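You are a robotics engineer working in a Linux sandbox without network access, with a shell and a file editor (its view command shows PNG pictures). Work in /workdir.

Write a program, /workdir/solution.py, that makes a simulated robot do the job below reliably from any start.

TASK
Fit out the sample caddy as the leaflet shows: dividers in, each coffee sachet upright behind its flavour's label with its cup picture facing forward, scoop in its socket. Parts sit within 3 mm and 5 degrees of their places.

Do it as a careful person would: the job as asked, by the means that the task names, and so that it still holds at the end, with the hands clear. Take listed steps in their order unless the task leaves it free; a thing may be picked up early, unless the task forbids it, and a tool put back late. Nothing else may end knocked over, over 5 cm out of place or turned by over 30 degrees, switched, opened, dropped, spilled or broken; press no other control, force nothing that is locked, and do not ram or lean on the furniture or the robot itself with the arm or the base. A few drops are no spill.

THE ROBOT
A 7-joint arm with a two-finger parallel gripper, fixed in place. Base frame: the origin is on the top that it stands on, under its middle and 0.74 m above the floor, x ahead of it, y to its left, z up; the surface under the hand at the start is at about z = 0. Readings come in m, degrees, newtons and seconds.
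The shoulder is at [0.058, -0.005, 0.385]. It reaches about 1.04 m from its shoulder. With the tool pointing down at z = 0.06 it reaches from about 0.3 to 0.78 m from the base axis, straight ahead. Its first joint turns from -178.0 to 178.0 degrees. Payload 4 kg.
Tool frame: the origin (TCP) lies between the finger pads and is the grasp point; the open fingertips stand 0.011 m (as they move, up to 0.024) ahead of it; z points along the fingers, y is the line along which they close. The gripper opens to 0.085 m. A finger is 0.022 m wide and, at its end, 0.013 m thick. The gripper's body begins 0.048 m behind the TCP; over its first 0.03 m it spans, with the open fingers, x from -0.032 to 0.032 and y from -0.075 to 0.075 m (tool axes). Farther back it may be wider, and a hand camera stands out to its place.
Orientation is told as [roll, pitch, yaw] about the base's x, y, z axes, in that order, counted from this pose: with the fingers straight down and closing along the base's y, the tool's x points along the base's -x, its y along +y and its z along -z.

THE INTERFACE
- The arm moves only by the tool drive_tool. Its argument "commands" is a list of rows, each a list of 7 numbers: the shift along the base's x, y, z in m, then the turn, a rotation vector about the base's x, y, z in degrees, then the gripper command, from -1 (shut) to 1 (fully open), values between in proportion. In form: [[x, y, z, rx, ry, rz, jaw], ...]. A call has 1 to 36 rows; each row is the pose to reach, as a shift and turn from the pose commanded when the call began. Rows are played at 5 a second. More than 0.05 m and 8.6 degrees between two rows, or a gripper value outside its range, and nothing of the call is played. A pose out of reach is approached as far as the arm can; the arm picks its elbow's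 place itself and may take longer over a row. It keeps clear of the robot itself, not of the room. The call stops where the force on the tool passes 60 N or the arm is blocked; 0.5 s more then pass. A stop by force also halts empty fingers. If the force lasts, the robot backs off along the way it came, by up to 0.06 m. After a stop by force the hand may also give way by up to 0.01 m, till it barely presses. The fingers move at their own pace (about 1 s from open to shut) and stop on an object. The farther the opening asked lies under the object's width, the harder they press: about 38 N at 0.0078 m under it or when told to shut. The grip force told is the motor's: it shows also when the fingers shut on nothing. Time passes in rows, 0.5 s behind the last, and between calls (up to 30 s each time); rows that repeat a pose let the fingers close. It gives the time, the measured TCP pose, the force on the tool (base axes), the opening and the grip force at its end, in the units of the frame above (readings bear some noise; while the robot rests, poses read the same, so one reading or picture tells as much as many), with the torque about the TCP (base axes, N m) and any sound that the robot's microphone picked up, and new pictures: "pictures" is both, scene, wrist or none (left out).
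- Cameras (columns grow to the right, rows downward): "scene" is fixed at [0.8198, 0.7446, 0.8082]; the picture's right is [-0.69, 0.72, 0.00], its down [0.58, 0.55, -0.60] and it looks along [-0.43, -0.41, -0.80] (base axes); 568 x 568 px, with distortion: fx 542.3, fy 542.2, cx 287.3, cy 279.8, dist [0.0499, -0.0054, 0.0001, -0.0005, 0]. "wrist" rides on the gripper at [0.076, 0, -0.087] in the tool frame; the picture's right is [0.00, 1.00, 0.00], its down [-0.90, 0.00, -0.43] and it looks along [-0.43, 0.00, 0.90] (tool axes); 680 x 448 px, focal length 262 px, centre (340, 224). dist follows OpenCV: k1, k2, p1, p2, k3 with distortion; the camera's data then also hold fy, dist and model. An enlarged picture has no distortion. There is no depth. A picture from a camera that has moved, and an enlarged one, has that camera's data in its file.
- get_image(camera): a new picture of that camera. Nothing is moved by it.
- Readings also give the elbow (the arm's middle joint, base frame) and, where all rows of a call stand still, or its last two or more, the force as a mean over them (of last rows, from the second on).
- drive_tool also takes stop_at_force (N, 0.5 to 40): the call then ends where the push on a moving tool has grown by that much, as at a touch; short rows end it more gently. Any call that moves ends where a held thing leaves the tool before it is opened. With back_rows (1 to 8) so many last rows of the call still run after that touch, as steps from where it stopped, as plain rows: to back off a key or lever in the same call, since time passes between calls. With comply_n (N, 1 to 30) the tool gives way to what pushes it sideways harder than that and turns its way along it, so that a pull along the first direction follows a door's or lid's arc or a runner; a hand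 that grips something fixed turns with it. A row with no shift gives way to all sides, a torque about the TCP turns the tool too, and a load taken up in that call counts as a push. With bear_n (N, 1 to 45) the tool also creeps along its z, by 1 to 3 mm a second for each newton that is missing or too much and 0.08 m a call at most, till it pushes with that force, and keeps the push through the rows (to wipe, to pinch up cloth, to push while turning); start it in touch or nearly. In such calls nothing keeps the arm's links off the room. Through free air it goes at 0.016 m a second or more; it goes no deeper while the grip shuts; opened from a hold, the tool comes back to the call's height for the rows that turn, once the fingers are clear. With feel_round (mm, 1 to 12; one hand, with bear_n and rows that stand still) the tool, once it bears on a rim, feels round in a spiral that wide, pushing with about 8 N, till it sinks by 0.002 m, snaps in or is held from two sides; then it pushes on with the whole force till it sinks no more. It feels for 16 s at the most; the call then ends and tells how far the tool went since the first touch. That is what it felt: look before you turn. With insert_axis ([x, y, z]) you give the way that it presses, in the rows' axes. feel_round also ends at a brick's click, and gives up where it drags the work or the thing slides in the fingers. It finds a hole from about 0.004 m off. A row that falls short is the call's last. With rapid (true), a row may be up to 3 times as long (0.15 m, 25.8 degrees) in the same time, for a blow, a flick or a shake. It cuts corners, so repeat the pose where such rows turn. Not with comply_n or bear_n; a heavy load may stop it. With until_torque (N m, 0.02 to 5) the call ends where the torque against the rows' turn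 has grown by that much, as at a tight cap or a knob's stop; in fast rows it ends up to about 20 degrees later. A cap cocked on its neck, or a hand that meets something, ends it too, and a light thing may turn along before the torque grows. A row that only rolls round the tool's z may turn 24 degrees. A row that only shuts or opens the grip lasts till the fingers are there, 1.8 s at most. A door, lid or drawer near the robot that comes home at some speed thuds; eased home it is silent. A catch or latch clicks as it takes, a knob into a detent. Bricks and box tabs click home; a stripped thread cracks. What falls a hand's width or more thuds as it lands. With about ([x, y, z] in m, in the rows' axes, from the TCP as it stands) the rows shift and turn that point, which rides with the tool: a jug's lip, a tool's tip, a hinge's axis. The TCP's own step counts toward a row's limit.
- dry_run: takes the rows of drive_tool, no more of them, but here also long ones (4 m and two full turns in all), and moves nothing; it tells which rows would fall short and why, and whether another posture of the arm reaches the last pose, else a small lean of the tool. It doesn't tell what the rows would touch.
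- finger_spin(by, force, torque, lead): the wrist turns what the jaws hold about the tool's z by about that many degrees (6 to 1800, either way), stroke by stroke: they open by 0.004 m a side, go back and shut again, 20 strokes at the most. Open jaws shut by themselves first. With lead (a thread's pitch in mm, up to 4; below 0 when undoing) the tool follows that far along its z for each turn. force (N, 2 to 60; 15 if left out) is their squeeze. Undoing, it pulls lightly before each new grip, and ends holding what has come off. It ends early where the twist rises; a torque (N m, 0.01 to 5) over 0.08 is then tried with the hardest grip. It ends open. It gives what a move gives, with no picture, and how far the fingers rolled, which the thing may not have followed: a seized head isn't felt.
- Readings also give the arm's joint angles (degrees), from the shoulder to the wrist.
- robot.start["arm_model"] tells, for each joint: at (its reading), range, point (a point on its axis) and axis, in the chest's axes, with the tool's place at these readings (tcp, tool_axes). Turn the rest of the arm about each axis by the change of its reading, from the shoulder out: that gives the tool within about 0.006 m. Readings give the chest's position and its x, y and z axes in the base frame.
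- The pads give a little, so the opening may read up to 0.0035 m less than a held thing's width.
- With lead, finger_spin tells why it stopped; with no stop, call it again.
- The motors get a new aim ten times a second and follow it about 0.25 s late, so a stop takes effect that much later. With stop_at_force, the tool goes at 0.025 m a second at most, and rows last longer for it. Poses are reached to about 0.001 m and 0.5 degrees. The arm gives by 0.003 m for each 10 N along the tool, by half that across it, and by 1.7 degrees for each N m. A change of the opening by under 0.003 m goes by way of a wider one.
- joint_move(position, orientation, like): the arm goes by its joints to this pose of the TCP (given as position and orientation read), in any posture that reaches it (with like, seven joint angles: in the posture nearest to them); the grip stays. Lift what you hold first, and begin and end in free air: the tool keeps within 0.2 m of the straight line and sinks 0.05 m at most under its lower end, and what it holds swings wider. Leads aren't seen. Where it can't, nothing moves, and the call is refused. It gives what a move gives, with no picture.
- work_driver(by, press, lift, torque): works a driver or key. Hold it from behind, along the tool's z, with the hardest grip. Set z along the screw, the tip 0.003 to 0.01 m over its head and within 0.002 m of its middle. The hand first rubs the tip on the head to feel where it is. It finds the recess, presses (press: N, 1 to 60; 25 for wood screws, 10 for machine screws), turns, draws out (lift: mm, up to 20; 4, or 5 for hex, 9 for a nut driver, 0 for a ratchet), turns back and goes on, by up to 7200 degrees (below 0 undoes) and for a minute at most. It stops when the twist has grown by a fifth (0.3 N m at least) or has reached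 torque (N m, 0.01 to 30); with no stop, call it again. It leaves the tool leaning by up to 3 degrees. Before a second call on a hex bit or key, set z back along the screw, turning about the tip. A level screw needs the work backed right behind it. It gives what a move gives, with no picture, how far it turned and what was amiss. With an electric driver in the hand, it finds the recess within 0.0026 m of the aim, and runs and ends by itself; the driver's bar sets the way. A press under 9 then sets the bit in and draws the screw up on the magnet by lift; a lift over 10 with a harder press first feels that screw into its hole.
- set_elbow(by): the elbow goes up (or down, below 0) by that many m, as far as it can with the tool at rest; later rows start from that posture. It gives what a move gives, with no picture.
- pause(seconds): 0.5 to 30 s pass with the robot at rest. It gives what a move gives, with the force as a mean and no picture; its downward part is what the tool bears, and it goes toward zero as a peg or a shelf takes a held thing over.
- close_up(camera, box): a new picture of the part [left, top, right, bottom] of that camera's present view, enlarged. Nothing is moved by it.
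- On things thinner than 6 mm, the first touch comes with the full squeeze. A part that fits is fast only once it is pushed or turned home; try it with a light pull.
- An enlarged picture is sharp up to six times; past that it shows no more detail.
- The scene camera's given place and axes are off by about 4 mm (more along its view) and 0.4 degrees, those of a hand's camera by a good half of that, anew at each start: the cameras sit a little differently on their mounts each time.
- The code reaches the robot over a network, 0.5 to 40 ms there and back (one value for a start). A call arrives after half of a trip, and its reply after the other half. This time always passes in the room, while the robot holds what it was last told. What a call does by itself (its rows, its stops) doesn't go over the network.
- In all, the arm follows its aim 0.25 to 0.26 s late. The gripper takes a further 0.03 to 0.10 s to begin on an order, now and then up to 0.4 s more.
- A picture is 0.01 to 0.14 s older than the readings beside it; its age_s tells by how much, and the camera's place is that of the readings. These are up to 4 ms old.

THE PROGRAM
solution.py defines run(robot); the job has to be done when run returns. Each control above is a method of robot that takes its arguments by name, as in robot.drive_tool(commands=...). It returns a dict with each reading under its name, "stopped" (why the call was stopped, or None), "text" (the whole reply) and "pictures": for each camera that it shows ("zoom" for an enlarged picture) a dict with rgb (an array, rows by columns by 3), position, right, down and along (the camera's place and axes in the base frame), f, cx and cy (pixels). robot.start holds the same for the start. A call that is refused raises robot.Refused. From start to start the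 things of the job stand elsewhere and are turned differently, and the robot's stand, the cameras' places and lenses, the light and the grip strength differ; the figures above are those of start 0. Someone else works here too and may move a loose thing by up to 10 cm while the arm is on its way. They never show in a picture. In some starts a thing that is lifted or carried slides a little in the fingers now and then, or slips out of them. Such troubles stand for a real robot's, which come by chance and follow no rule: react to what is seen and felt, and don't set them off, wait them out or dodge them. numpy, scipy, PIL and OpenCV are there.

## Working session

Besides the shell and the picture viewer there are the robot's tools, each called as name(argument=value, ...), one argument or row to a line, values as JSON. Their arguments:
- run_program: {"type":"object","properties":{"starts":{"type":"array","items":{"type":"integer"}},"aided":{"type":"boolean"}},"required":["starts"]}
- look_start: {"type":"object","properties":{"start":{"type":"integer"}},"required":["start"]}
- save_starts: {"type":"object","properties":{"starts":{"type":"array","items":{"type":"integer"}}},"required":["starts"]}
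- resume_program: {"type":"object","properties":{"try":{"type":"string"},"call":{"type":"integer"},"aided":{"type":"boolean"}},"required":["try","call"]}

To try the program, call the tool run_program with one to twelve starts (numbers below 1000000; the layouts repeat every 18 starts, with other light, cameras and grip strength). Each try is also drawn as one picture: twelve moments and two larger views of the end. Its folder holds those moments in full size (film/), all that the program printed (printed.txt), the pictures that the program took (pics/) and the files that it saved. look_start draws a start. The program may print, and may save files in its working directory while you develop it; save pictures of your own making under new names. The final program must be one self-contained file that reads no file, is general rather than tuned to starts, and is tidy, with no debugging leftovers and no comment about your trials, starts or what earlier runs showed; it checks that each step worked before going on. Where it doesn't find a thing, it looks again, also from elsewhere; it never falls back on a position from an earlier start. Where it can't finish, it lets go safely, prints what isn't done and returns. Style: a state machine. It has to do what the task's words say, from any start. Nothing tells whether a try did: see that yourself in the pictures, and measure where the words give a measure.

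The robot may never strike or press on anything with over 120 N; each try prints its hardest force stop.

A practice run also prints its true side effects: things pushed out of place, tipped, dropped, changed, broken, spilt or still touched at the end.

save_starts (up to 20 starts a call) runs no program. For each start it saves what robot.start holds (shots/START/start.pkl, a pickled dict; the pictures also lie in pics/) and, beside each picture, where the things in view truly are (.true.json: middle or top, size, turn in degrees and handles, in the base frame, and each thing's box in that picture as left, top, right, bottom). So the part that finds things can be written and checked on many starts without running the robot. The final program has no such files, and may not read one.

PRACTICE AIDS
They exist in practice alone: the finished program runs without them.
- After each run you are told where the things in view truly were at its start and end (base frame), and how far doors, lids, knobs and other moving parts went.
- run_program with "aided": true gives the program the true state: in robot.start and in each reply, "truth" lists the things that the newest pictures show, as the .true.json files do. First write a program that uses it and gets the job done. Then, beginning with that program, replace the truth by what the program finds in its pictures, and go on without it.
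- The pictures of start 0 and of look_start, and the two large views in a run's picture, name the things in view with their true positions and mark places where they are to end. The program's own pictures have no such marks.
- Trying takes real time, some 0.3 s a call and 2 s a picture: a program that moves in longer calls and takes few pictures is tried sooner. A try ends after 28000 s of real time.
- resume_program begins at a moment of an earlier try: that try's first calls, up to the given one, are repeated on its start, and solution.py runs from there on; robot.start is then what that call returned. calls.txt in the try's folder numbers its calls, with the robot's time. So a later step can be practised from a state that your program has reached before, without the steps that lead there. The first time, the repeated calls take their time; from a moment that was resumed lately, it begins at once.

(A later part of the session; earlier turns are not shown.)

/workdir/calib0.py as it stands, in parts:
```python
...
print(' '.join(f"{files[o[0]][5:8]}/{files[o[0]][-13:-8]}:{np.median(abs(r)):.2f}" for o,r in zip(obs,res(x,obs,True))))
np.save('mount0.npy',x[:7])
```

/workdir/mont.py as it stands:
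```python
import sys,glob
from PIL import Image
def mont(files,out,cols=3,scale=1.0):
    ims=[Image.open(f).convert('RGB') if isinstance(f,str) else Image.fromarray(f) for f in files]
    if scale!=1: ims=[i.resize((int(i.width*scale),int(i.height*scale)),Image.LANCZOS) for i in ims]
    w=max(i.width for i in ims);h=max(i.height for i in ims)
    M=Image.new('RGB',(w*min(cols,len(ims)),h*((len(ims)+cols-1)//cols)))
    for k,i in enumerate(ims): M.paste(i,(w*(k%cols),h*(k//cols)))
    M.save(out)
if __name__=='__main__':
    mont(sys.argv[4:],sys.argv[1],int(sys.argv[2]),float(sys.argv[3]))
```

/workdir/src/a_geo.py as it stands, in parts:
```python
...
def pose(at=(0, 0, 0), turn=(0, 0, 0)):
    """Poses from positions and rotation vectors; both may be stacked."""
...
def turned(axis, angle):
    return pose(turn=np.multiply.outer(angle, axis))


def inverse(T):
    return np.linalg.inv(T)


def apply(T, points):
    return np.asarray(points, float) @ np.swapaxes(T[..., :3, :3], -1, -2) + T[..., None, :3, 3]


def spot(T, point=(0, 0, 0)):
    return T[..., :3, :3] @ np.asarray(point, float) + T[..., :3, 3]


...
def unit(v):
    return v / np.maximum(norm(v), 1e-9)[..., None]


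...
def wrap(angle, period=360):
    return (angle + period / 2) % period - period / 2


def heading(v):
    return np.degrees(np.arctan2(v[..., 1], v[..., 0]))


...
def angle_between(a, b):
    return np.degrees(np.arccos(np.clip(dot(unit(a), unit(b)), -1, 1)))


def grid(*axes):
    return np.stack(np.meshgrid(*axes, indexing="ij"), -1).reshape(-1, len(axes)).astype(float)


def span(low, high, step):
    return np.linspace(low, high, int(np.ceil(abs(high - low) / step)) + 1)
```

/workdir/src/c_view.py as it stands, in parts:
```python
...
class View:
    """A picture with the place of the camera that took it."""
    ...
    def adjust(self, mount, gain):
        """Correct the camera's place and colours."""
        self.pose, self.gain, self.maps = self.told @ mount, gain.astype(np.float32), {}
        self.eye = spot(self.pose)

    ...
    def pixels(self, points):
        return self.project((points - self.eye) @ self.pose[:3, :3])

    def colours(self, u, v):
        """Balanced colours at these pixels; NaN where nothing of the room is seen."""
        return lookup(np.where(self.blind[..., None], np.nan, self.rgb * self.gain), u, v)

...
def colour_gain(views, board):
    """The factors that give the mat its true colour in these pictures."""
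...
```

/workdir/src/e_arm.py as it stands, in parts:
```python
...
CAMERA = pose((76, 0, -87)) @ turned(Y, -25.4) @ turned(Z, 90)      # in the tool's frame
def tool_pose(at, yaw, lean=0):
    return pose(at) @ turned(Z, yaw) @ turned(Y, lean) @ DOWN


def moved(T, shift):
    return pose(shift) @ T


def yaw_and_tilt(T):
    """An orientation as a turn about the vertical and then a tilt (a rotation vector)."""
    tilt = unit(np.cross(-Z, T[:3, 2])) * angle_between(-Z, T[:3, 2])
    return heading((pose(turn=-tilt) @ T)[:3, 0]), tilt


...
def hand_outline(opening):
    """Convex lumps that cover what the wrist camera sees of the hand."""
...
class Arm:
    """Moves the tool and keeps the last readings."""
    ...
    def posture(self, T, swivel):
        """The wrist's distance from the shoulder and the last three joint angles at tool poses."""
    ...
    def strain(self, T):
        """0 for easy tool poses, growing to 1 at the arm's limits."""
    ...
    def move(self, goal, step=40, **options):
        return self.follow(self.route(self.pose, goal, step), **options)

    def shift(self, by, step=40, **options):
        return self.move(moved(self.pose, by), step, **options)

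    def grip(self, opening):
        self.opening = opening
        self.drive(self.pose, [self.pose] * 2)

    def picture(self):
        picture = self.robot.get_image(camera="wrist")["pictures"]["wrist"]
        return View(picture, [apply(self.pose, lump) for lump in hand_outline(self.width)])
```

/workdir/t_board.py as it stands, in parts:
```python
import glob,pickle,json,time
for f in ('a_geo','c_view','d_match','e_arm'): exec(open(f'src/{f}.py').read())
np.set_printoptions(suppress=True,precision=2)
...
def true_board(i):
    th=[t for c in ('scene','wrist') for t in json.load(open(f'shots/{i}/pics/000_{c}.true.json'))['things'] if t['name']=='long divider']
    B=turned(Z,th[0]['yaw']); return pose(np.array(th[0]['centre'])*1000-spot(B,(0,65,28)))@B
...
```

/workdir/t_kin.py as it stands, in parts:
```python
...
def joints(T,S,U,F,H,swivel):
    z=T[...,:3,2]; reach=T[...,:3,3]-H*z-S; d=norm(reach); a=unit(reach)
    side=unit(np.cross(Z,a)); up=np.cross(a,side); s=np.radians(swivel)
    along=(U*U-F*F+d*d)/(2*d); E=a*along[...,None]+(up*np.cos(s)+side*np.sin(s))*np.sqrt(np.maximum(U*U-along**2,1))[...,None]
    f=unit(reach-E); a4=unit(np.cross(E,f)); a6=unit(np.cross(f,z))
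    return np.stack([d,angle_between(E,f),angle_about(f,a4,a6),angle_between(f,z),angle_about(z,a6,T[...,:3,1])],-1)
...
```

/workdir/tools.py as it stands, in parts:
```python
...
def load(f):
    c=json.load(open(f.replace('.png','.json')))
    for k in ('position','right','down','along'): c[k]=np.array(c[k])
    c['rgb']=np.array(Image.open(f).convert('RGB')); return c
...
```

```bash
cd /workdir && cat > build.sh <<'E'
#!/bin/bash
# usage: build.sh files... -> solution.py
cat "$@" > /workdir/solution.py && python3 -m py_compile /workdir/solution.py && wc -l /workdir/solution.py
E
chmod +x build.sh
cat > ex7.py <<'E'
def viewpoint(arm, eye, aim, yaws=np.arange(0,360,15)):
    dx, dy, yaw, lean = grid([-60,-30,0,30,60],[-60,-30,0,30,60],yaws,[-30,-20,-10,0,10]).T
    T = tool_pose((0,0,0), yaw, lean)
    T = moved(T, eye + np.column_stack([dx,dy,0*dx]) - spot(T @ CAMERA))
    ray = spot(inverse(T @ CAMERA), aim)
    across, down = np.degrees(np.arctan2(ray[:,:2].T, ray[:,2]))
    turn = abs(arm.posture(T,arm.swivel)[3]-arm.joints[6])
    cost = 100*arm.strain(T) + (across/10)**2 + ((down+10)/5)**2 + np.hypot(dx,dy)/4 + turn/15
    return T[cost.argmin()]
def run(robot):
    np.set_printoptions(suppress=True,precision=0)
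    a=Arm(robot); L=[t for t in robot.start['truth'] if t['name']=='long divider'][0]
    B=turned(Z,L['yaw']); B=pose(np.array(L['centre'])*1000-spot(B,(0,65,36)))@B
    np.save('board.npy',B); log=open('log.txt','w')
    a.opening=85
    a.shift((0,0,350-a.at[2]))
    first=True
    def look(eye,aim,**k):
        nonlocal first
        T=viewpoint(a,spot(B,eye),spot(B,aim),**k)
        if first: a.move(moved(T,(0,0,a.at[2]-T[2,3]))); first=False
        ok=a.move(T); v=a.picture()
        print(eye,ok,a.stopped,spot(inverse(B),v.eye),a.joints,round(float(a.strain(T)),2),np.degrees(a.swivel).round(),file=log,flush=True)
        if not ok: print('FAIL',eye)
    for x,y in ((-270,80),(-270,-110),(0,-130),(270,-110),(270,80),(0,80)): look((x,y,340),(x*.9,y*.4,50))
    az=heading(spot(B,(0,-75,0))-a.shoulder)
    for k in sorted(range(4),key=lambda k:wrap(L['yaw']+90*k-az)):
        if abs(wrap(L['yaw']+90*k-az))<145: look((0,-75 if k!=3 else -190,270),(0,-75,50),yaws=[L['yaw']+90*k])
E
./build.sh src/a_geo.py src/c_view.py src/d_match.py src/e_arm.py ex7.py; python3 mont.py pics/m.png 2 0.8 shots/32/pics/000_scene.png shots/32/pics/000_wrist.png
```

```text
402 /workdir/solution.py
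```

run_program(
  starts=[0,1,2,3,5,11,14,32],
  aided=true,
)

```text
start 0: the program ran to its end; ended at 39 s after 23 calls; force stops 0; side effects: none; picture: runs/011_start0/film.png
truly, at the start (base frame, m): long divider middle [0.41, 0.295, 0.036], turned 180.0 degrees; long divider middle [0.41, 0.245, 0.036], turned 180.0 degrees; short divider middle [0.715, 0.43, 0.036], turned -90.0 degrees; short divider middle [0.715, 0.29, 0.036], turned -90.0 degrees; medium roast sachet middle [0.615, 0.25, 0.058], turned 180.0 degrees; medium roast sachet middle [0.195, 0.415, 0.058], turned 180.0 degrees; medium roast sachet middle [0.615, 0.415, 0.058], turned 0.0 degrees; chocolate sachet middle [0.615, 0.47, 0.058], turned 180.0 degrees; chocolate sachet middle [0.195, 0.36, 0.058], turned 0.0 degrees; chocolate sachet middle [0.615, 0.305, 0.058], turned 180.0 degrees; vanilla nut sachet middle [0.615, 0.36, 0.058], turned 180.0 degrees; vanilla nut sachet middle [0.195, 0.305, 0.058], turned 180.0 degrees; vanilla nut sachet middle [0.195, 0.47, 0.058], turned 180.0 degrees; coffee scoop middle [0.1, 0.407, 0.063], turned 180.0 degrees; caddy leaflet middle [0.43, 0.073, 0.133], turned 178.0 degrees
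truly, at the end (base frame, m): long divider middle [0.41, 0.295, 0.036], turned 180.0 degrees; long divider middle [0.41, 0.245, 0.036], turned 180.0 degrees; short divider middle [0.715, 0.43, 0.036], turned -90.0 degrees; short divider middle [0.715, 0.29, 0.036], turned -90.0 degrees; medium roast sachet middle [0.615, 0.25, 0.058], turned 180.0 degrees; medium roast sachet middle [0.195, 0.415, 0.058], turned 180.0 degrees; medium roast sachet middle [0.615, 0.415, 0.058], turned 0.0 degrees; chocolate sachet middle [0.615, 0.47, 0.058], turned 180.0 degrees; chocolate sachet middle [0.195, 0.36, 0.058], turned 0.0 degrees; chocolate sachet middle [0.615, 0.305, 0.058], turned 180.0 degrees; vanilla nut sachet middle [0.615, 0.36, 0.058], turned 180.0 degrees; vanilla nut sachet middle [0.195, 0.305, 0.058], turned 180.0 degrees; vanilla nut sachet middle [0.195, 0.47, 0.058], turned 180.0 degrees; coffee scoop middle [0.1, 0.407, 0.063], turned 180.0 degrees; sample caddy middle [0.399, 0.435, 0.034], turned 180.0 degrees; caddy board middle [0.41, 0.36, 0.019], turned 180.0 degrees

start 1: the program ran to its end; ended at 38 s after 23 calls; force stops 0; side effects: none; picture: runs/011_start1/film.png
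truly, at the start (base frame, m): long divider middle [0.463, -0.046, 0.036], turned 135.0 degrees; long divider middle [0.428, -0.081, 0.036], turned 135.0 degrees; short divider middle [0.774, -0.166, 0.036], turned -135.0 degrees; short divider middle [0.675, -0.265, 0.036], turned -135.0 degrees; medium roast sachet middle [0.576, -0.223, 0.058], turned 135.0 degrees; medium roast sachet middle [0.396, 0.191, 0.058], turned 135.0 degrees; medium roast sachet middle [0.693, -0.106, 0.058], turned -45.0 degrees; chocolate sachet middle [0.732, -0.067, 0.058], turned 135.0 degrees; chocolate sachet middle [0.357, 0.152, 0.058], turned -45.0 degrees; chocolate sachet middle [0.615, -0.184, 0.058], turned 135.0 degrees; vanilla nut sachet middle [0.654, -0.145, 0.058], turned 135.0 degrees; vanilla nut sachet middle [0.318, 0.113, 0.058], turned 135.0 degrees; vanilla nut sachet middle [0.435, 0.23, 0.058], turned 135.0 degrees; coffee scoop middle [0.323, 0.253, 0.063], turned 135.0 degrees; sample caddy middle [0.554, 0.061, 0.034], turned 135.0 degrees; caddy board middle [0.509, 0.0, 0.019], turned 135.0 degrees
truly, at the end (base frame, m): long divider middle [0.463, -0.046, 0.036], turned 135.0 degrees; long divider middle [0.428, -0.081, 0.036], turned 135.0 degrees; short divider middle [0.774, -0.166, 0.036], turned -135.0 degrees; short divider middle [0.675, -0.265, 0.036], turned -135.0 degrees; medium roast sachet middle [0.576, -0.223, 0.058], turned 135.0 degrees; medium roast sachet middle [0.396, 0.191, 0.058], turned 135.0 degrees; medium roast sachet middle [0.693, -0.106, 0.058], turned -45.0 degrees; chocolate sachet middle [0.732, -0.067, 0.058], turned 135.0 degrees; chocolate sachet middle [0.615, -0.184, 0.058], turned 135.0 degrees; vanilla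 nut sachet middle [0.654, -0.145, 0.058], turned 135.0 degrees; vanilla nut sachet middle [0.435, 0.23, 0.058], turned 135.0 degrees; coffee scoop middle [0.323, 0.253, 0.063], turned 135.0 degrees; sample caddy middle [0.554, 0.061, 0.034], turned 135.0 degrees; caddy board middle [0.509, 0.0, 0.019], turned 135.0 degrees; caddy leaflet middle [0.333, -0.283, 0.133], turned 147.0 degrees

start 2: the program ran to its end; ended at 33 s after 23 calls; force stops 0; side effects: none; picture: runs/011_start2/film.png
truly, at the start (base frame, m): long divider middle [0.295, 0.44, 0.036], turned 90.0 degrees; long divider middle [0.245, 0.44, 0.036], turned 90.0 degrees; short divider middle [0.43, 0.135, 0.036], turned -180.0 degrees; short divider middle [0.29, 0.135, 0.036], turned -180.0 degrees; medium roast sachet middle [0.25, 0.235, 0.058], turned 90.0 degrees; medium roast sachet middle [0.415, 0.655, 0.058], turned 90.0 degrees; medium roast sachet middle [0.415, 0.235, 0.058], turned -90.0 degrees; chocolate sachet middle [0.47, 0.235, 0.058], turned 90.0 degrees; chocolate sachet middle [0.36, 0.655, 0.058], turned -90.0 degrees; chocolate sachet middle [0.305, 0.235, 0.058], turned 90.0 degrees; vanilla nut sachet middle [0.36, 0.235, 0.058], turned 90.0 degrees; vanilla nut sachet middle [0.305, 0.655, 0.058], turned 90.0 degrees; vanilla nut sachet middle [0.47, 0.655, 0.058], turned 90.0 degrees; coffee scoop middle [0.407, 0.75, 0.063], turned 90.0 degrees; sample caddy middle [0.435, 0.451, 0.034], turned 90.0 degrees
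truly, at the end (base frame, m): long divider middle [0.295, 0.44, 0.036], turned 90.0 degrees; long divider middle [0.245, 0.44, 0.036], turned 90.0 degrees; short divider middle [0.43, 0.135, 0.036], turned -180.0 degrees; short divider middle [0.29, 0.135, 0.036], turned -180.0 degrees; medium roast sachet middle [0.25, 0.235, 0.058], turned 90.0 degrees; medium roast sachet middle [0.415, 0.655, 0.058], turned 90.0 degrees; medium roast sachet middle [0.415, 0.235, 0.058], turned -90.0 degrees; chocolate sachet middle [0.47, 0.235, 0.058], turned 90.0 degrees; chocolate sachet middle [0.36, 0.655, 0.058], turned -90.0 degrees; chocolate sachet middle [0.305, 0.235, 0.058], turned 90.0 degrees; vanilla nut sachet middle [0.36, 0.235, 0.058], turned 90.0 degrees; vanilla nut sachet middle [0.305, 0.655, 0.058], turned 90.0 degrees; vanilla nut sachet middle [0.47, 0.655, 0.058], turned 90.0 degrees; coffee scoop middle [0.407, 0.75, 0.063], turned 90.0 degrees; sample caddy middle [0.435, 0.451, 0.034], turned 90.0 degrees; caddy board middle [0.36, 0.44, 0.019], turned 90.0 degrees

start 3: the program ran to its end; ended at 38 s after 23 calls; force stops 0; side effects: none; picture: runs/011_start3/film.png
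truly, at the start (base frame, m): long divider middle [0.41, 0.295, 0.036], turned -180.0 degrees; long divider middle [0.41, 0.245, 0.036], turned -180.0 degrees; short divider middle [0.715, 0.43, 0.036], turned -90.0 degrees; short divider middle [0.715, 0.29, 0.036], turned -90.0 degrees; medium roast sachet middle [0.615, 0.25, 0.058], turned 180.0 degrees; medium roast sachet middle [0.195, 0.415, 0.058], turned 180.0 degrees; medium roast sachet middle [0.615, 0.415, 0.058], turned 0.0 degrees; chocolate sachet middle [0.615, 0.47, 0.058], turned 180.0 degrees; chocolate sachet middle [0.195, 0.36, 0.058], turned 0.0 degrees; chocolate sachet middle [0.615, 0.305, 0.058], turned 180.0 degrees; vanilla nut sachet middle [0.615, 0.36, 0.058], turned 180.0 degrees; vanilla nut sachet middle [0.195, 0.305, 0.058], turned 180.0 degrees; vanilla nut sachet middle [0.195, 0.47, 0.058], turned 180.0 degrees; coffee scoop middle [0.1, 0.407, 0.063], turned -180.0 degrees; sample caddy middle [0.399, 0.435, 0.034], turned -180.0 degrees; caddy board middle [0.41, 0.36, 0.019], turned -180.0 degrees
truly, at the end (base frame, m): long divider middle [0.41, 0.295, 0.036], turned -180.0 degrees; long divider middle [0.41, 0.245, 0.036], turned -180.0 degrees; short divider middle [0.715, 0.43, 0.036], turned -90.0 degrees; short divider middle [0.715, 0.29, 0.036], turned -90.0 degrees; medium roast sachet middle [0.615, 0.25, 0.058], turned 180.0 degrees; medium roast sachet middle [0.195, 0.415, 0.058], turned 180.0 degrees; medium roast sachet middle [0.615, 0.415, 0.058], turned 0.0 degrees; chocolate sachet middle [0.615, 0.47, 0.058], turned 180.0 degrees; chocolate sachet middle [0.195, 0.36, 0.058], turned 0.0 degrees; chocolate sachet middle [0.615, 0.305, 0.058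], turned 180.0 degrees; vanilla nut sachet middle [0.615, 0.36, 0.058], turned 180.0 degrees; vanilla nut sachet middle [0.195, 0.305, 0.058], turned 180.0 degrees; vanilla nut sachet middle [0.195, 0.47, 0.058], turned 180.0 degrees; sample caddy middle [0.399, 0.435, 0.034], turned -180.0 degrees; caddy board middle [0.41, 0.36, 0.019], turned -180.0 degrees; caddy leaflet middle [0.473, 0.03, 0.133], turned 171.0 degrees

start 5: the program ran to its end; ended at 31 s after 20 calls; force stops 0; side effects: none; picture: runs/011_start5/film.png
truly, at the start (base frame, m): long divider middle [0.36, 0.295, 0.036], turned 180.0 degrees; long divider middle [0.36, 0.245, 0.036], turned 180.0 degrees; short divider middle [0.665, 0.43, 0.036], turned -90.0 degrees; short divider middle [0.665, 0.29, 0.036], turned -90.0 degrees; medium roast sachet middle [0.565, 0.25, 0.058], turned 180.0 degrees; medium roast sachet middle [0.145, 0.415, 0.058], turned 180.0 degrees; medium roast sachet middle [0.565, 0.415, 0.058], turned 0.0 degrees; chocolate sachet middle [0.565, 0.47, 0.058], turned 180.0 degrees; chocolate sachet middle [0.145, 0.36, 0.058], turned 0.0 degrees; chocolate sachet middle [0.565, 0.305, 0.058], turned 180.0 degrees; vanilla nut sachet middle [0.565, 0.36, 0.058], turned 180.0 degrees; vanilla nut sachet middle [0.145, 0.305, 0.058], turned 180.0 degrees; vanilla nut sachet middle [0.145, 0.47, 0.058], turned 180.0 degrees; coffee scoop middle [0.077, 0.429, 0.017], turned -174.0 degrees; sample caddy middle [0.349, 0.435, 0.034], turned 180.0 degrees; caddy board middle [0.36, 0.36, 0.019], turned 180.0 degrees
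truly, at the end (base frame, m): long divider middle [0.36, 0.295, 0.036], turned 180.0 degrees; long divider middle [0.36, 0.245, 0.036], turned 180.0 degrees; short divider middle [0.665, 0.43, 0.036], turned -90.0 degrees; short divider middle [0.665, 0.29, 0.036], turned -90.0 degrees; medium roast sachet middle [0.565, 0.25, 0.058], turned 180.0 degrees; medium roast sachet middle [0.145, 0.415, 0.058], turned 180.0 degrees; medium roast sachet middle [0.565, 0.415, 0.058], turned 0.0 degrees; chocolate sachet middle [0.565, 0.47, 0.058], turned 180.0 degrees; chocolate sachet middle [0.145, 0.36, 0.058], turned 0.0 degrees; chocolate sachet middle [0.565, 0.305, 0.058], turned 180.0 degrees; vanilla nut sachet middle [0.565, 0.36, 0.058], turned 180.0 degrees; vanilla nut sachet middle [0.145, 0.47, 0.058], turned 180.0 degrees; coffee scoop middle [0.077, 0.429, 0.017], turned -174.0 degrees; sample caddy middle [0.349, 0.435, 0.034], turned 180.0 degrees; caddy board middle [0.36, 0.36, 0.019], turned 180.0 degrees

start 11: the program ran to its end; ended at 34 s after 23 calls; force stops 0; side effects: none; picture: runs/011_start11/film.png
truly, at the start (base frame, m): long divider middle [0.295, 0.44, 0.036], turned 90.0 degrees; long divider middle [0.245, 0.44, 0.036], turned 90.0 degrees; short divider middle [0.43, 0.135, 0.036], turned -180.0 degrees; short divider middle [0.29, 0.135, 0.036], turned -180.0 degrees; medium roast sachet middle [0.25, 0.235, 0.058], turned 90.0 degrees; medium roast sachet middle [0.415, 0.655, 0.058], turned 90.0 degrees; medium roast sachet middle [0.415, 0.235, 0.058], turned -90.0 degrees; chocolate sachet middle [0.47, 0.235, 0.058], turned 90.0 degrees; chocolate sachet middle [0.36, 0.655, 0.058],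 turned -90.0 degrees; chocolate sachet middle [0.305, 0.235, 0.058], turned 90.0 degrees; vanilla nut sachet middle [0.36, 0.235, 0.058], turned 90.0 degrees; vanilla nut sachet middle [0.305, 0.655, 0.058], turned 90.0 degrees; vanilla nut sachet middle [0.47, 0.655, 0.058], turned 90.0 degrees; coffee scoop middle [0.409, 0.725, 0.017], turned -78.0 degrees; caddy leaflet middle [0.021, 0.531, 0.133], turned 81.0 degrees
truly, at the end (base frame, m): long divider middle [0.295, 0.44, 0.036], turned 90.0 degrees; long divider middle [0.245, 0.44, 0.036], turned 90.0 degrees; short divider middle [0.43, 0.135, 0.036], turned -180.0 degrees; short divider middle [0.29, 0.135, 0.036], turned -180.0 degrees; medium roast sachet middle [0.25, 0.235, 0.058], turned 90.0 degrees; medium roast sachet middle [0.415, 0.655, 0.058], turned 90.0 degrees; medium roast sachet middle [0.415, 0.235, 0.058], turned -90.0 degrees; chocolate sachet middle [0.47, 0.235, 0.058], turned 90.0 degrees; chocolate sachet middle [0.36, 0.655, 0.058], turned -90.0 degrees; chocolate sachet middle [0.305, 0.235, 0.058], turned 90.0 degrees; vanilla nut sachet middle [0.36, 0.235, 0.058], turned 90.0 degrees; vanilla nut sachet middle [0.305, 0.655, 0.058], turned 90.0 degrees; vanilla nut sachet middle [0.47, 0.655, 0.058], turned 90.0 degrees; coffee scoop middle [0.409, 0.725, 0.017], turned -78.0 degrees; sample caddy middle [0.435, 0.451, 0.034], turned 90.0 degrees; caddy board middle [0.36, 0.44, 0.019], turned 90.0 degrees

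start 14: the program ran to its end; ended at 34 s after 23 calls; force stops 0; side effects: none; picture: runs/011_start14/film.png
truly, at the start (base frame, m): long divider middle [0.295, 0.44, 0.036], turned 90.0 degrees; long divider middle [0.245, 0.44, 0.036], turned 90.0 degrees; short divider middle [0.43, 0.135, 0.036], turned -180.0 degrees; short divider middle [0.29, 0.135, 0.036], turned -180.0 degrees; medium roast sachet middle [0.25, 0.235, 0.058], turned 90.0 degrees; medium roast sachet middle [0.415, 0.655, 0.058], turned 90.0 degrees; medium roast sachet middle [0.415, 0.235, 0.058], turned -90.0 degrees; chocolate sachet middle [0.47, 0.235, 0.058], turned 90.0 degrees; chocolate sachet middle [0.36, 0.655, 0.058], turned -90.0 degrees; chocolate sachet middle [0.305, 0.235, 0.058], turned 90.0 degrees; vanilla nut sachet middle [0.36, 0.235, 0.058], turned 90.0 degrees; vanilla nut sachet middle [0.305, 0.655, 0.058], turned 90.0 degrees; vanilla nut sachet middle [0.47, 0.655, 0.058], turned 90.0 degrees; coffee scoop middle [0.407, 0.75, 0.063], turned 90.0 degrees; caddy leaflet middle [0.035, 0.569, 0.133], turned 79.0 degrees; caddy board middle [0.36, 0.44, 0.019], turned 90.0 degrees
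truly, at the end (base frame, m): long divider middle [0.295, 0.44, 0.036], turned 90.0 degrees; long divider middle [0.245, 0.44, 0.036], turned 90.0 degrees; short divider middle [0.43, 0.135, 0.036], turned -180.0 degrees; short divider middle [0.29, 0.135, 0.036], turned -180.0 degrees; medium roast sachet middle [0.25, 0.235, 0.058], turned 90.0 degrees; medium roast sachet middle [0.415, 0.655, 0.058], turned 90.0 degrees; medium roast sachet middle [0.415, 0.235, 0.058], turned -90.0 degrees; chocolate sachet middle [0.47, 0.235, 0.058], turned 90.0 degrees; chocolate sachet middle [0.36, 0.655, 0.058], turned -90.0 degrees; chocolate sachet middle [0.305, 0.235, 0.058], turned 90.0 degrees; vanilla nut sachet middle [0.36, 0.235, 0.058], turned 90.0 degrees; vanilla nut sachet middle [0.305, 0.655, 0.058], turned 90.0 degrees; vanilla nut sachet middle [0.47, 0.655, 0.058], turned 90.0 degrees; coffee scoop middle [0.407, 0.75, 0.063], turned 90.0 degrees; sample caddy middle [0.435, 0.451, 0.034], turned 90.0 degrees; caddy board middle [0.36, 0.44, 0.019], turned 90.0 degrees

start 32: the program ran to its end; ended at 34 s after 23 calls; force stops 0; side effects: none; picture: runs/011_start32/film.png
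truly, at the start (base frame, m): long divider middle [0.295, 0.44, 0.036], turned 90.0 degrees; long divider middle [0.245, 0.44, 0.036], turned 90.0 degrees; short divider middle [0.43, 0.135, 0.036], turned -180.0 degrees; short divider middle [0.29, 0.135, 0.036], turned -180.0 degrees; medium roast sachet middle [0.25, 0.235, 0.058], turned 90.0 degrees; medium roast sachet middle [0.415, 0.655, 0.058], turned 90.0 degrees; medium roast sachet middle [0.415, 0.235, 0.058], turned -90.0 degrees; chocolate sachet middle [0.47, 0.235, 0.058], turned 90.0 degrees; chocolate sachet middle [0.36, 0.655, 0.058], turned -90.0 degrees; chocolate sachet middle [0.305, 0.235, 0.058], turned 90.0 degrees; vanilla nut sachet middle [0.36, 0.235, 0.058], turned 90.0 degrees; vanilla nut sachet middle [0.305, 0.655, 0.058], turned 90.0 degrees; vanilla nut sachet middle [0.47, 0.655, 0.058], turned 90.0 degrees; coffee scoop middle [0.407, 0.75, 0.063], turned 90.0 degrees; sample caddy middle [0.435, 0.451, 0.034], turned 90.0 degrees; caddy board middle [0.36, 0.44, 0.019], turned 90.0 degrees
truly, at the end (base frame, m): long divider middle [0.295, 0.44, 0.036], turned 90.0 degrees; long divider middle [0.245, 0.44, 0.036], turned 90.0 degrees; short divider middle [0.43, 0.135, 0.036], turned -180.0 degrees; short divider middle [0.29, 0.135, 0.036], turned -180.0 degrees; medium roast sachet middle [0.25, 0.235, 0.058], turned 90.0 degrees; medium roast sachet middle [0.415, 0.655, 0.058], turned 90.0 degrees; medium roast sachet middle [0.415, 0.235, 0.058], turned -90.0 degrees; chocolate sachet middle [0.47, 0.235, 0.058], turned 90.0 degrees; chocolate sachet middle [0.36, 0.655, 0.058], turned -90.0 degrees; chocolate sachet middle [0.305, 0.235, 0.058], turned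 90.0 degrees; vanilla nut sachet middle [0.36, 0.235, 0.058], turned 90.0 degrees; vanilla nut sachet middle [0.305, 0.655, 0.058], turned 90.0 degrees; vanilla nut sachet middle [0.47, 0.655, 0.058], turned 90.0 degrees; coffee scoop middle [0.407, 0.75, 0.063], turned 90.0 degrees; sample caddy middle [0.435, 0.451, 0.034], turned 90.0 degrees; caddy board middle [0.36, 0.44, 0.019], turned 90.0 degrees
```

View /workdir/pics/m.png

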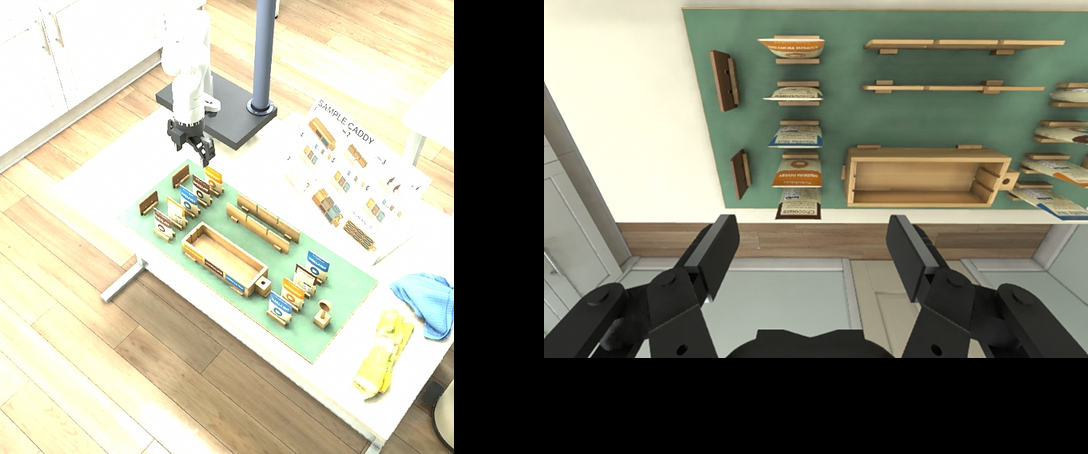

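```bash
cd /workdir && cat runs/011_start3/log.txt runs/011_start14/log.txt; cat > dev.py <<'E'
import glob,pickle,json,time,sys
from PIL import Image
from mont import mont
def use(*fs):
    for f in fs: exec(compile(open(f'src/{f}.py').read(),f,'exec'),globals())
use('a_geo','c_view','d_match','e_arm')
np.set_printoptions(suppress=True,precision=2,linewidth=170)
def picture(f):
    c=json.load(open(f.replace('.png','.json'))); c['rgb']=np.array(Image.open(f).convert('RGB')); return c
def wrist(f,width=85):
    c=picture(f); T=View(c).told@inverse(CAMERA)
    return View(c,[apply(T,l) for l in hand_outline(width)])
def survey(run):
    B=np.load(run+'/board.npy')@pose((0,0,8)); vs=[wrist(f) for f in sorted(glob.glob(run+'/pics/*wrist.png'))[1:]]
    return B,vs
def shown(v):
    im=np.clip(v.rgb*v.gain,0,255); im[v.blind>0]=im[v.blind>0]*.6+[60,0,60]; return im.astype('u1')
E
python3 - <<'E'
exec(open('/workdir/dev.py').read())
for r in sorted(glob.glob('runs/011*')):
    B,vs=survey(r); print(r,colour_gain(vs,B),np.array([colour_gain([v],B)[1] for v in vs]))
B,vs=survey('runs/011_start5')
mont([shown(v) for v in vs]+[shown(wrist('runs/008_start0/pics/047_wrist.png',4))],'pics/m.png',3,.8)
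from t_board import true_board
print([round(float(colour_gain([View(pickle.load(open(f'shots/{i}/start.pkl','rb'))['pictures']['wrist'])],true_board(i))[1]),2) for i in range(36)])
E
```

```text
(-270, 80, 340) True None [-269.   82.  340.] [ 10.  62.   1.  45. -32.  79. 104.] 0.0 -2.0
(-270, -110, 340) True None [-272. -111.  340.] [ 44.  59.  25.  42. -25.  72.  19.] 0.0 19.0
(0, -130, 340) True None [   1. -128.  341.] [ 68.  38.  25.  84. -17.  62.  20.] 0.0 15.0
(270, -110, 340) True None [ 267. -108.  344.] [ 83.  23.   7. 108.  -3.  49.  16.] 0.0 2.0
(270, 80, 340) True None [269.  79. 338.] [ 42.  17. -13. 124.  -8.  43. 117.] 0.0 -5.0
(0, 80, 340) True None [  1.  74. 337.] [ 19.  36.  -4.  94. -18.  59. 123.] 0.0 -4.0
(0, -75, 270) True None [-30. -40. 271.] [  75.   61.   56.   68.  -48.   74. -113.] 0.0 46.0
(0, -75, 270) True None [ -1. -76. 270.] [ 92.  49.  45. 100. -26.  34. -41.] 0.0 31.0
(0, -190, 270) True None [  -1. -190.  268.] [62. 54. 14. 62. -6. 73. 40.] 0.0 10.0
(0, -75, 270) True None [  0. -74. 270.] [ 38.  58. -12.  59.   4.  71. 133.] 0.0 -13.0
(-270, 80, 340) True None [-269.   80.  338.] [ 41.  17.  30. 126. -22.  47. 140.] 0.0 8.0
(-270, -110, 340) True None [-271. -109.  340.] [ 18.  41.  26.  94. -43.  74. 147.] 0.05 16.0
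(0, -130, 340) True None [  -1. -128.  340.] [ 36.  63.  16.  42. -39.  94. 127.] 0.0 13.0
(270, -110, 340) True None [ 242. -110.  339.] [ 62.  62.  32.  42. -45.  68.  54.] 0.0 26.0
(270, 80, 340) True None [270.  81. 340.] [ 80.  57.  34.  50. -37.  73.  54.] 0.0 28.0
(0, 80, 340) True None [  0.  80. 340.] [ 84.  28.  40. 112. -36.  44.  67.] 0.0 18.0
(0, -75, 270) True None [  0. -73. 268.] [  78.   70.   70.   60.  -62.   85. -114.] 0.04 63.0
(0, -190, 270) True None [   1. -189.  271.] [ 65.  62.  54.  60. -51.  87. -18.] 0.0 47.0
(0, -75, 270) True None [  0. -75. 270.] [ 67.  47.  41.  89. -35.  57.  74.] 0.0 29.0
(0, -75, 270) True None [ 30. -15. 270.] [ 65.  50.  24.  73. -13.  54. 137.] 0.0 17.0
runs/011_start0 [1.57 1.49 1.52] [1.27 1.55 1.54 1.67 1.54 1.55 1.29 1.34 1.48 1.42]
runs/011_start1 [1.15 1.19 1.23] [1.14 1.22 1.22 1.28 1.25 1.14 1.03 1.24 1.21 1.32]
runs/011_start11 [1.33 1.32 1.37] [1.24 1.27 1.42 1.36 1.22 1.3  1.37 1.36 1.4  1.37]
runs/011_start14 [1.49 1.44 1.45] [1.43 1.27 1.45 1.33 1.45 1.54 1.62 1.41 1.48 1.39]
runs/011_start2 [1.84 1.7  1.61] [1.64 1.7  1.43 1.64 1.75 1.72 1.76 2.01 1.84 1.63]
runs/011_start3 [1.62 1.56 1.55] [1.48 1.52 1.51 1.46 1.54 1.71 1.63 1.49 1.7  1.62]
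runs/011_start32 [1.08 1.1  1.11] [1.03 1.02 1.05 1.28 1.17 1.06 1.13 1.13 1.24 0.97]
runs/011_start5 [1.44 1.29 1.15] [1.2  1.27 1.33 1.21 1.35 1.26 1.44 1.44 1.25]
[1.4, 1.06, 1.53, 1.61, 1.0, 1.22, 1.4, 1.26, 1.22, 1.28, 1.05, 1.15, 1.01, 1.46, 1.5, 1.38, 1.39, 1.33, 1.32, 1.34, 1.48, 1.38, 1.48, 1.6, 1.56, 1.22, 1.3, 1.41, 1.02, 1.01, 1.38, 1.35, 1.08, 1.23, 1.39, 1.38]
```

View /workdir/pics/m.png

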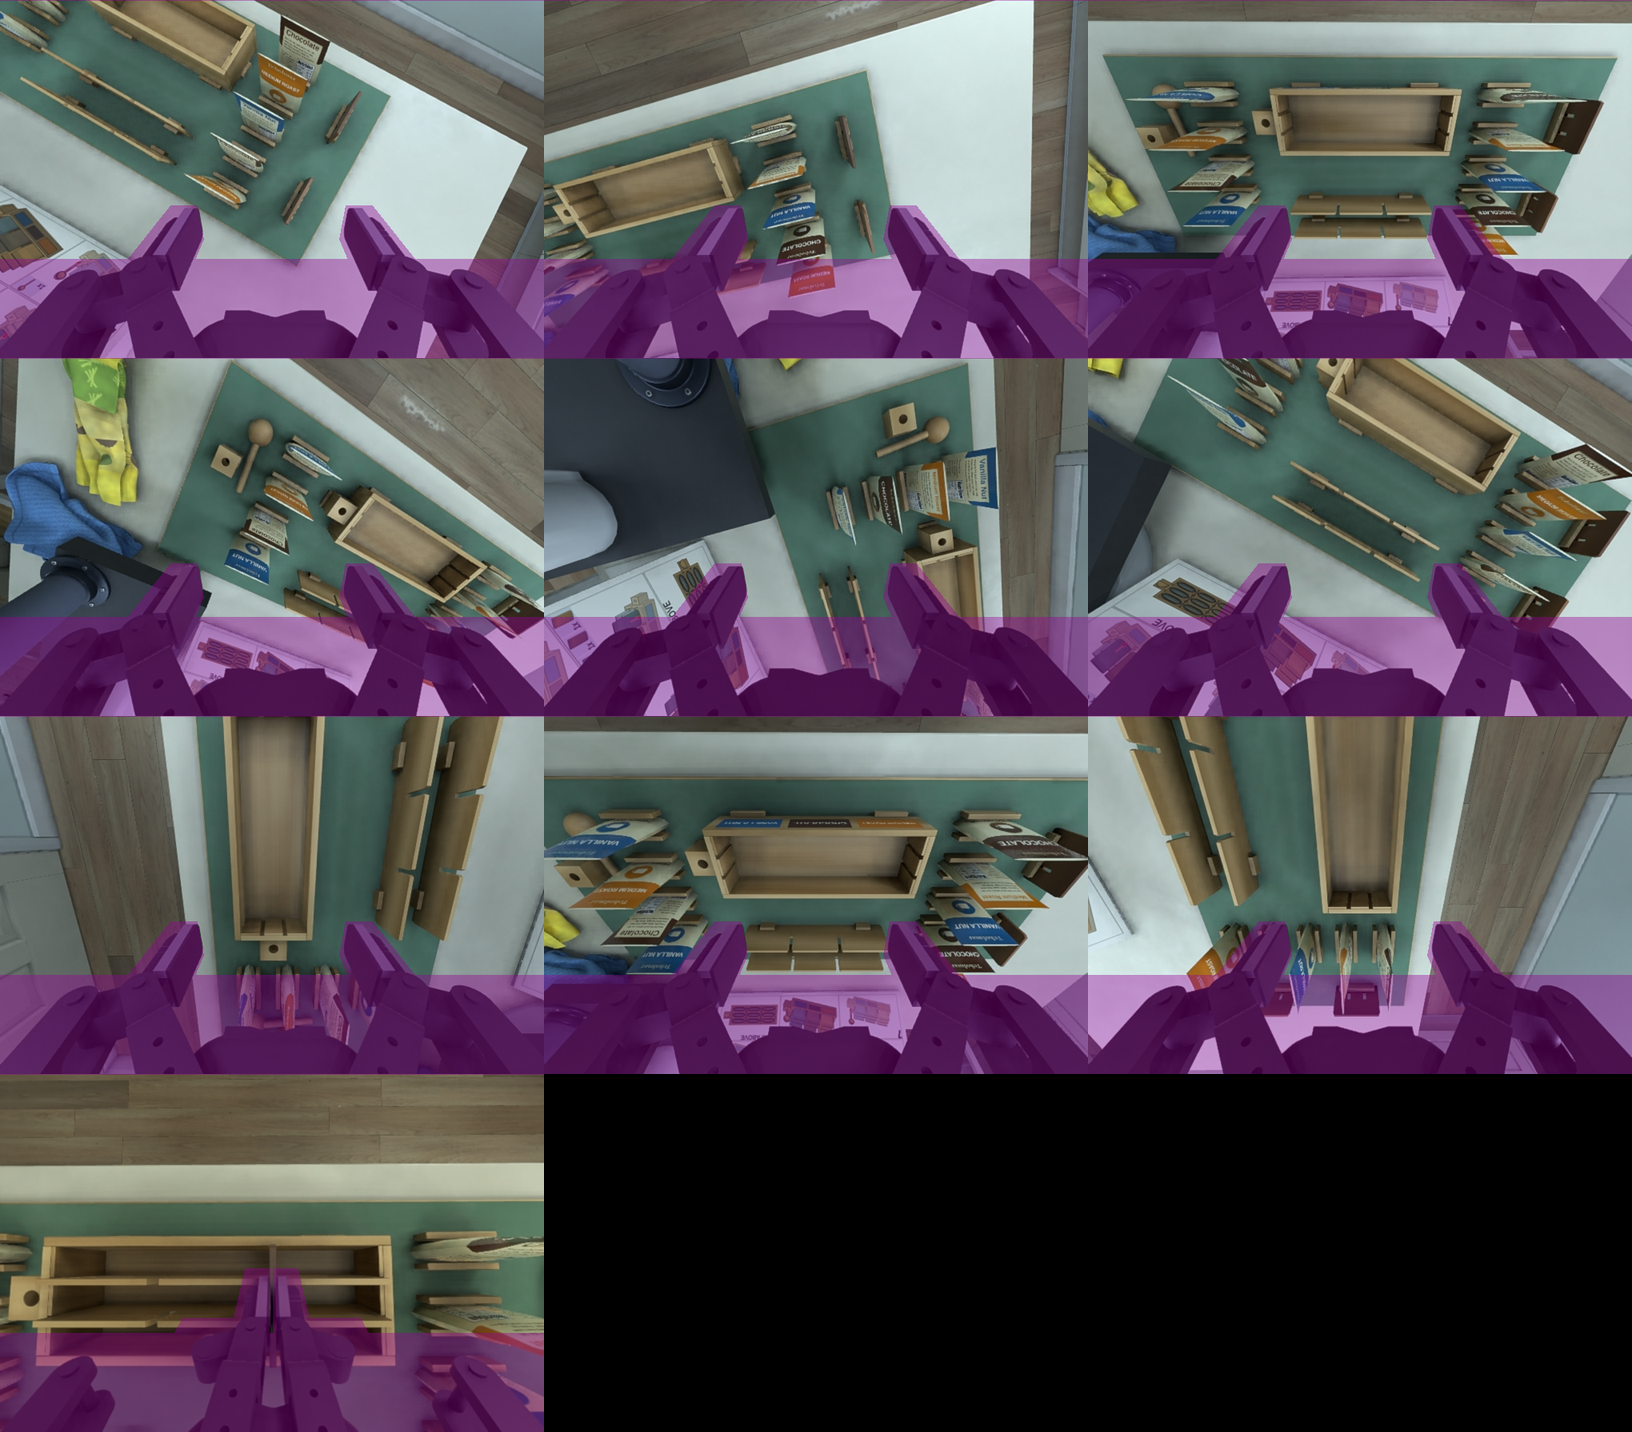

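```bash
cd /workdir && cat > /tmp/f.py <<'E'
exec(open('/workdir/dev.py').read())
B=pose((410,360,8))@turned(Z,180); m=np.load('mount0.npy')
vs=[View(picture(f)) for r in ('005_start0','006_start0','011_start0') for f in sorted(glob.glob(f'runs/{r}/pics/*.png')) if 'scene' not in f]
for v in vs: v.adjust(pose(m[:3],m[3:6]),np.array([1.57,1.49,1.52]))
def half(x,z): return np.interp(z,[0,50,85,100],[9,9,3.5,.6])*(1-(x/35)**2)**.5
ims=[]
for (x0,y0,side) in ((-205,-110,-1),(215,-110,-1),(-205,110,1),(215,55,1)):
    P=B@pose((x0,y0,0)); g=grid(span(104,-2,1/3),span(-40,40,1/3)); sh=(len(span(104,-2,1/3)),-1)
    pts=apply(P,np.column_stack([g[:,1]*-side,side*half(np.clip(g[:,1],-34,34),g[:,0]),g[:,0]]))
    c=[]
    for v in vs:
        u,w,d=v.pixels(pts); e=unit(spot(inverse(P),v.eye)-[0,0,60])
        if (u>0).all() and (u<v.rgb.shape[1]).all() and (w>0).all() and (w<v.rgb.shape[0]*.8).all() and e[1]*side>.15: c.append((e[1]*side,np.nan_to_num(v.colours(u,w)).reshape(sh+(3,)).clip(0,255).astype('u1')))
    c.sort(key=lambda a:a[0]); print([round(float(a[0]),2) for a in c])
    for k in (0,len(c)//2,-1):
        im=c[k][1].copy() if c else np.zeros((319,241,3),'u1')
        for z in range(0,101,10): im[(104-z)*3,:8]=255
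        ims.append(im)
mont(ims,'pics/m.png',6)
E
python3 /tmp/f.py
```

```text
[]
[]
[0.42, 0.42, 0.42]
[]
```

View /workdir/pics/m.png

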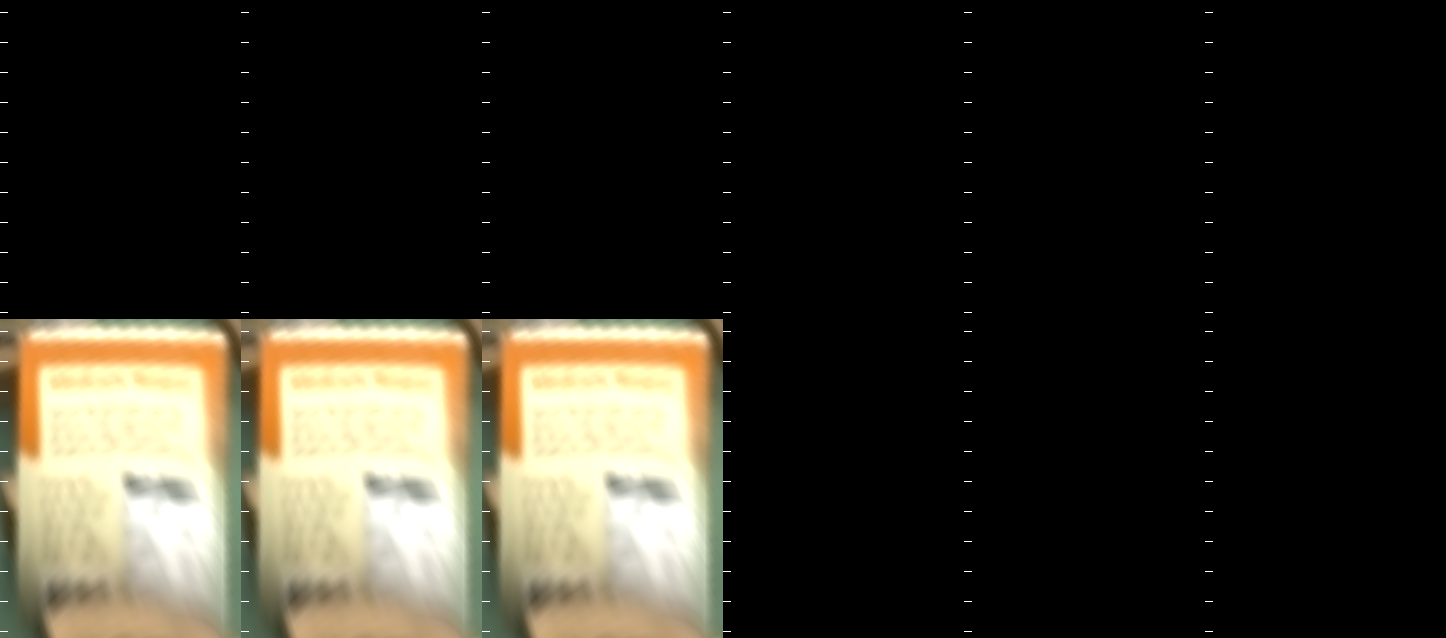

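```bash
cd /workdir && cat > ex8.py <<'E'
def run(robot):
    a=Arm(robot); B=pose((410,360,8))@turned(Z,180)
    a.shift((0,0,350-a.at[2])); cam=View(robot.start['pictures']['scene'])
    for (x,y,h,d,o) in ((215,-110,100,12,24),(310,-47,109,34,45)):
        P=B@pose((x,y,0)); G=tool_pose((0,0,h+24-d),180); a.opening=o
        T=P@G; a.move(moved(T,(0,0,330-T[2,3]))); a.move(moved(T,(0,0,40))); a.picture(); a.move(T,10); a.grip(0); G=inverse(P)@a.pose
        a.shift((0,0,160)); c=np.array([400,400,280.]); e=unit(cam.eye-c); az=heading(e); el=90-angle_between(e,Z)
        for k,R in enumerate((turned(Z,az+180)@turned(Y,el),turned(Z,az+90)@turned(X,-el),turned(Z,az+270)@turned(X,el))):
            Q=pose(c)@R@pose((0,0,-50)); a.move(moved(tool_pose(c,yaw_and_tilt(Q@G)[0]),(0,0,40))); ok=a.move(Q@G); print(ok,a.joints)
            u,v,_=cam.pixels(c); robot.close_up(camera='scene',box=[int(u-60),int(v-60),int(u+60),int(v+60)]); np.save(f'held{h}_{k}.npy',a.pose@inverse(G))
        a.move(moved(T,(0,0,160))); a.move(moved(T,(0,0,30))); a.move(T,10,stop_at_force=4); a.grip(o); a.shift((0,0,100))
E
./build.sh src/a_geo.py src/c_view.py src/d_match.py src/e_arm.py ex8.py
```

```text
385 /workdir/solution.py
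```

run_program(
  starts=[0],
)

```text
start 0: the program ran to its end; ended at 97 s after 46 calls; force stops 0; side effects: none; picture: runs/012_start0/film.png
truly, at the start (base frame, m): long divider middle [0.41, 0.295, 0.036], turned 180.0 degrees; long divider middle [0.41, 0.245, 0.036], turned 180.0 degrees; short divider middle [0.715, 0.43, 0.036], turned -90.0 degrees; short divider middle [0.715, 0.29, 0.036], turned -90.0 degrees; medium roast sachet middle [0.615, 0.25, 0.058], turned 180.0 degrees; medium roast sachet middle [0.195, 0.415, 0.058], turned 180.0 degrees; medium roast sachet middle [0.615, 0.415, 0.058], turned 0.0 degrees; chocolate sachet middle [0.615, 0.47, 0.058], turned 180.0 degrees; chocolate sachet middle [0.195, 0.36, 0.058], turned 0.0 degrees; chocolate sachet middle [0.615, 0.305, 0.058], turned 180.0 degrees; vanilla nut sachet middle [0.615, 0.36, 0.058], turned 180.0 degrees; vanilla nut sachet middle [0.195, 0.305, 0.058], turned 180.0 degrees; vanilla nut sachet middle [0.195, 0.47, 0.058], turned 180.0 degrees; coffee scoop middle [0.1, 0.407, 0.063], turned 180.0 degrees; caddy leaflet middle [0.43, 0.073, 0.133], turned 178.0 degrees
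truly, at the end (base frame, m): long divider middle [0.41, 0.294, 0.036], turned -180.0 degrees; long divider middle [0.41, 0.244, 0.036], turned -180.0 degrees; short divider middle [0.715, 0.43, 0.036], turned -90.0 degrees; short divider middle [0.715, 0.29, 0.036], turned -90.0 degrees; medium roast sachet middle [0.615, 0.25, 0.058], turned -180.0 degrees; medium roast sachet middle [0.195, 0.414, 0.058], turned 180.0 degrees; medium roast sachet middle [0.615, 0.415, 0.058], turned 0.0 degrees; chocolate sachet middle [0.615, 0.47, 0.058], turned -180.0 degrees; chocolate sachet middle [0.195, 0.36, 0.058], turned -1.0 degrees; chocolate sachet middle [0.615, 0.305, 0.058], turned -180.0 degrees; vanilla nut sachet middle [0.615, 0.36, 0.058], turned -180.0 degrees; vanilla nut sachet middle [0.195, 0.304, 0.058], turned -180.0 degrees; vanilla nut sachet middle [0.197, 0.468, 0.058], turned 180.0 degrees; coffee scoop middle [0.137, 0.391, 0.037], turned 1.0 degrees; burp cloth middle [-0.073, 0.392, 0.019]; blue t-shirt middle [-0.08, 0.172, 0.023]
True [  52.1   11.7   -7.9  131.   107.4   15.9 -122. ]
True [120.8  48.2 101.2 133.7 -98.5  47.1 -14.5]
True [ 17.3  18.1 -50.5 129.8 101.8  29.2 -23. ]
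True [  33.5   16.3  -29.8  130.5  111.6   22.9 -124.1]
False [  63.2   13.8    7.4  125.4   69.7    9.6 -174.1]
True [ 12.1  25.2 -59.9 128.7 103.2  36.9 -22.3]
```

```bash
cd /workdir && cat > /tmp/f.py <<'E'
exec(open('/workdir/dev.py').read())
r='runs/012_start0'; fs=sorted(glob.glob(r+'/pics/*zoom.png')); ims=[]
for f,(h,k) in zip(fs,product((100,109),range(3))):
    v=View(picture(f)); P=np.load(f'{r}/held{h}_{k}.npy'); g=grid(span(120,-15,1/4),span(-50,50,1/4)); sh=(541,401)
    pts=np.column_stack([0*g[:,1],g[:,1],g[:,0]] if k==0 else [g[:,1],0*g[:,1],g[:,0]])
    u,w,_=v.pixels(apply(P,pts)); im=(np.nan_to_num(v.colours(u,w))*1.7).reshape(sh+(3,)).clip(0,255).astype('u1')
    im[::40,::4]=(0,255,255); im[::4,::40]=(0,255,255); ims.append(im)
mont([ims[i] for i in (0,1,2,3,4)],'pics/m.png',5,.8)
E
python3 /tmp/f.py
```

```text
(no output)
```

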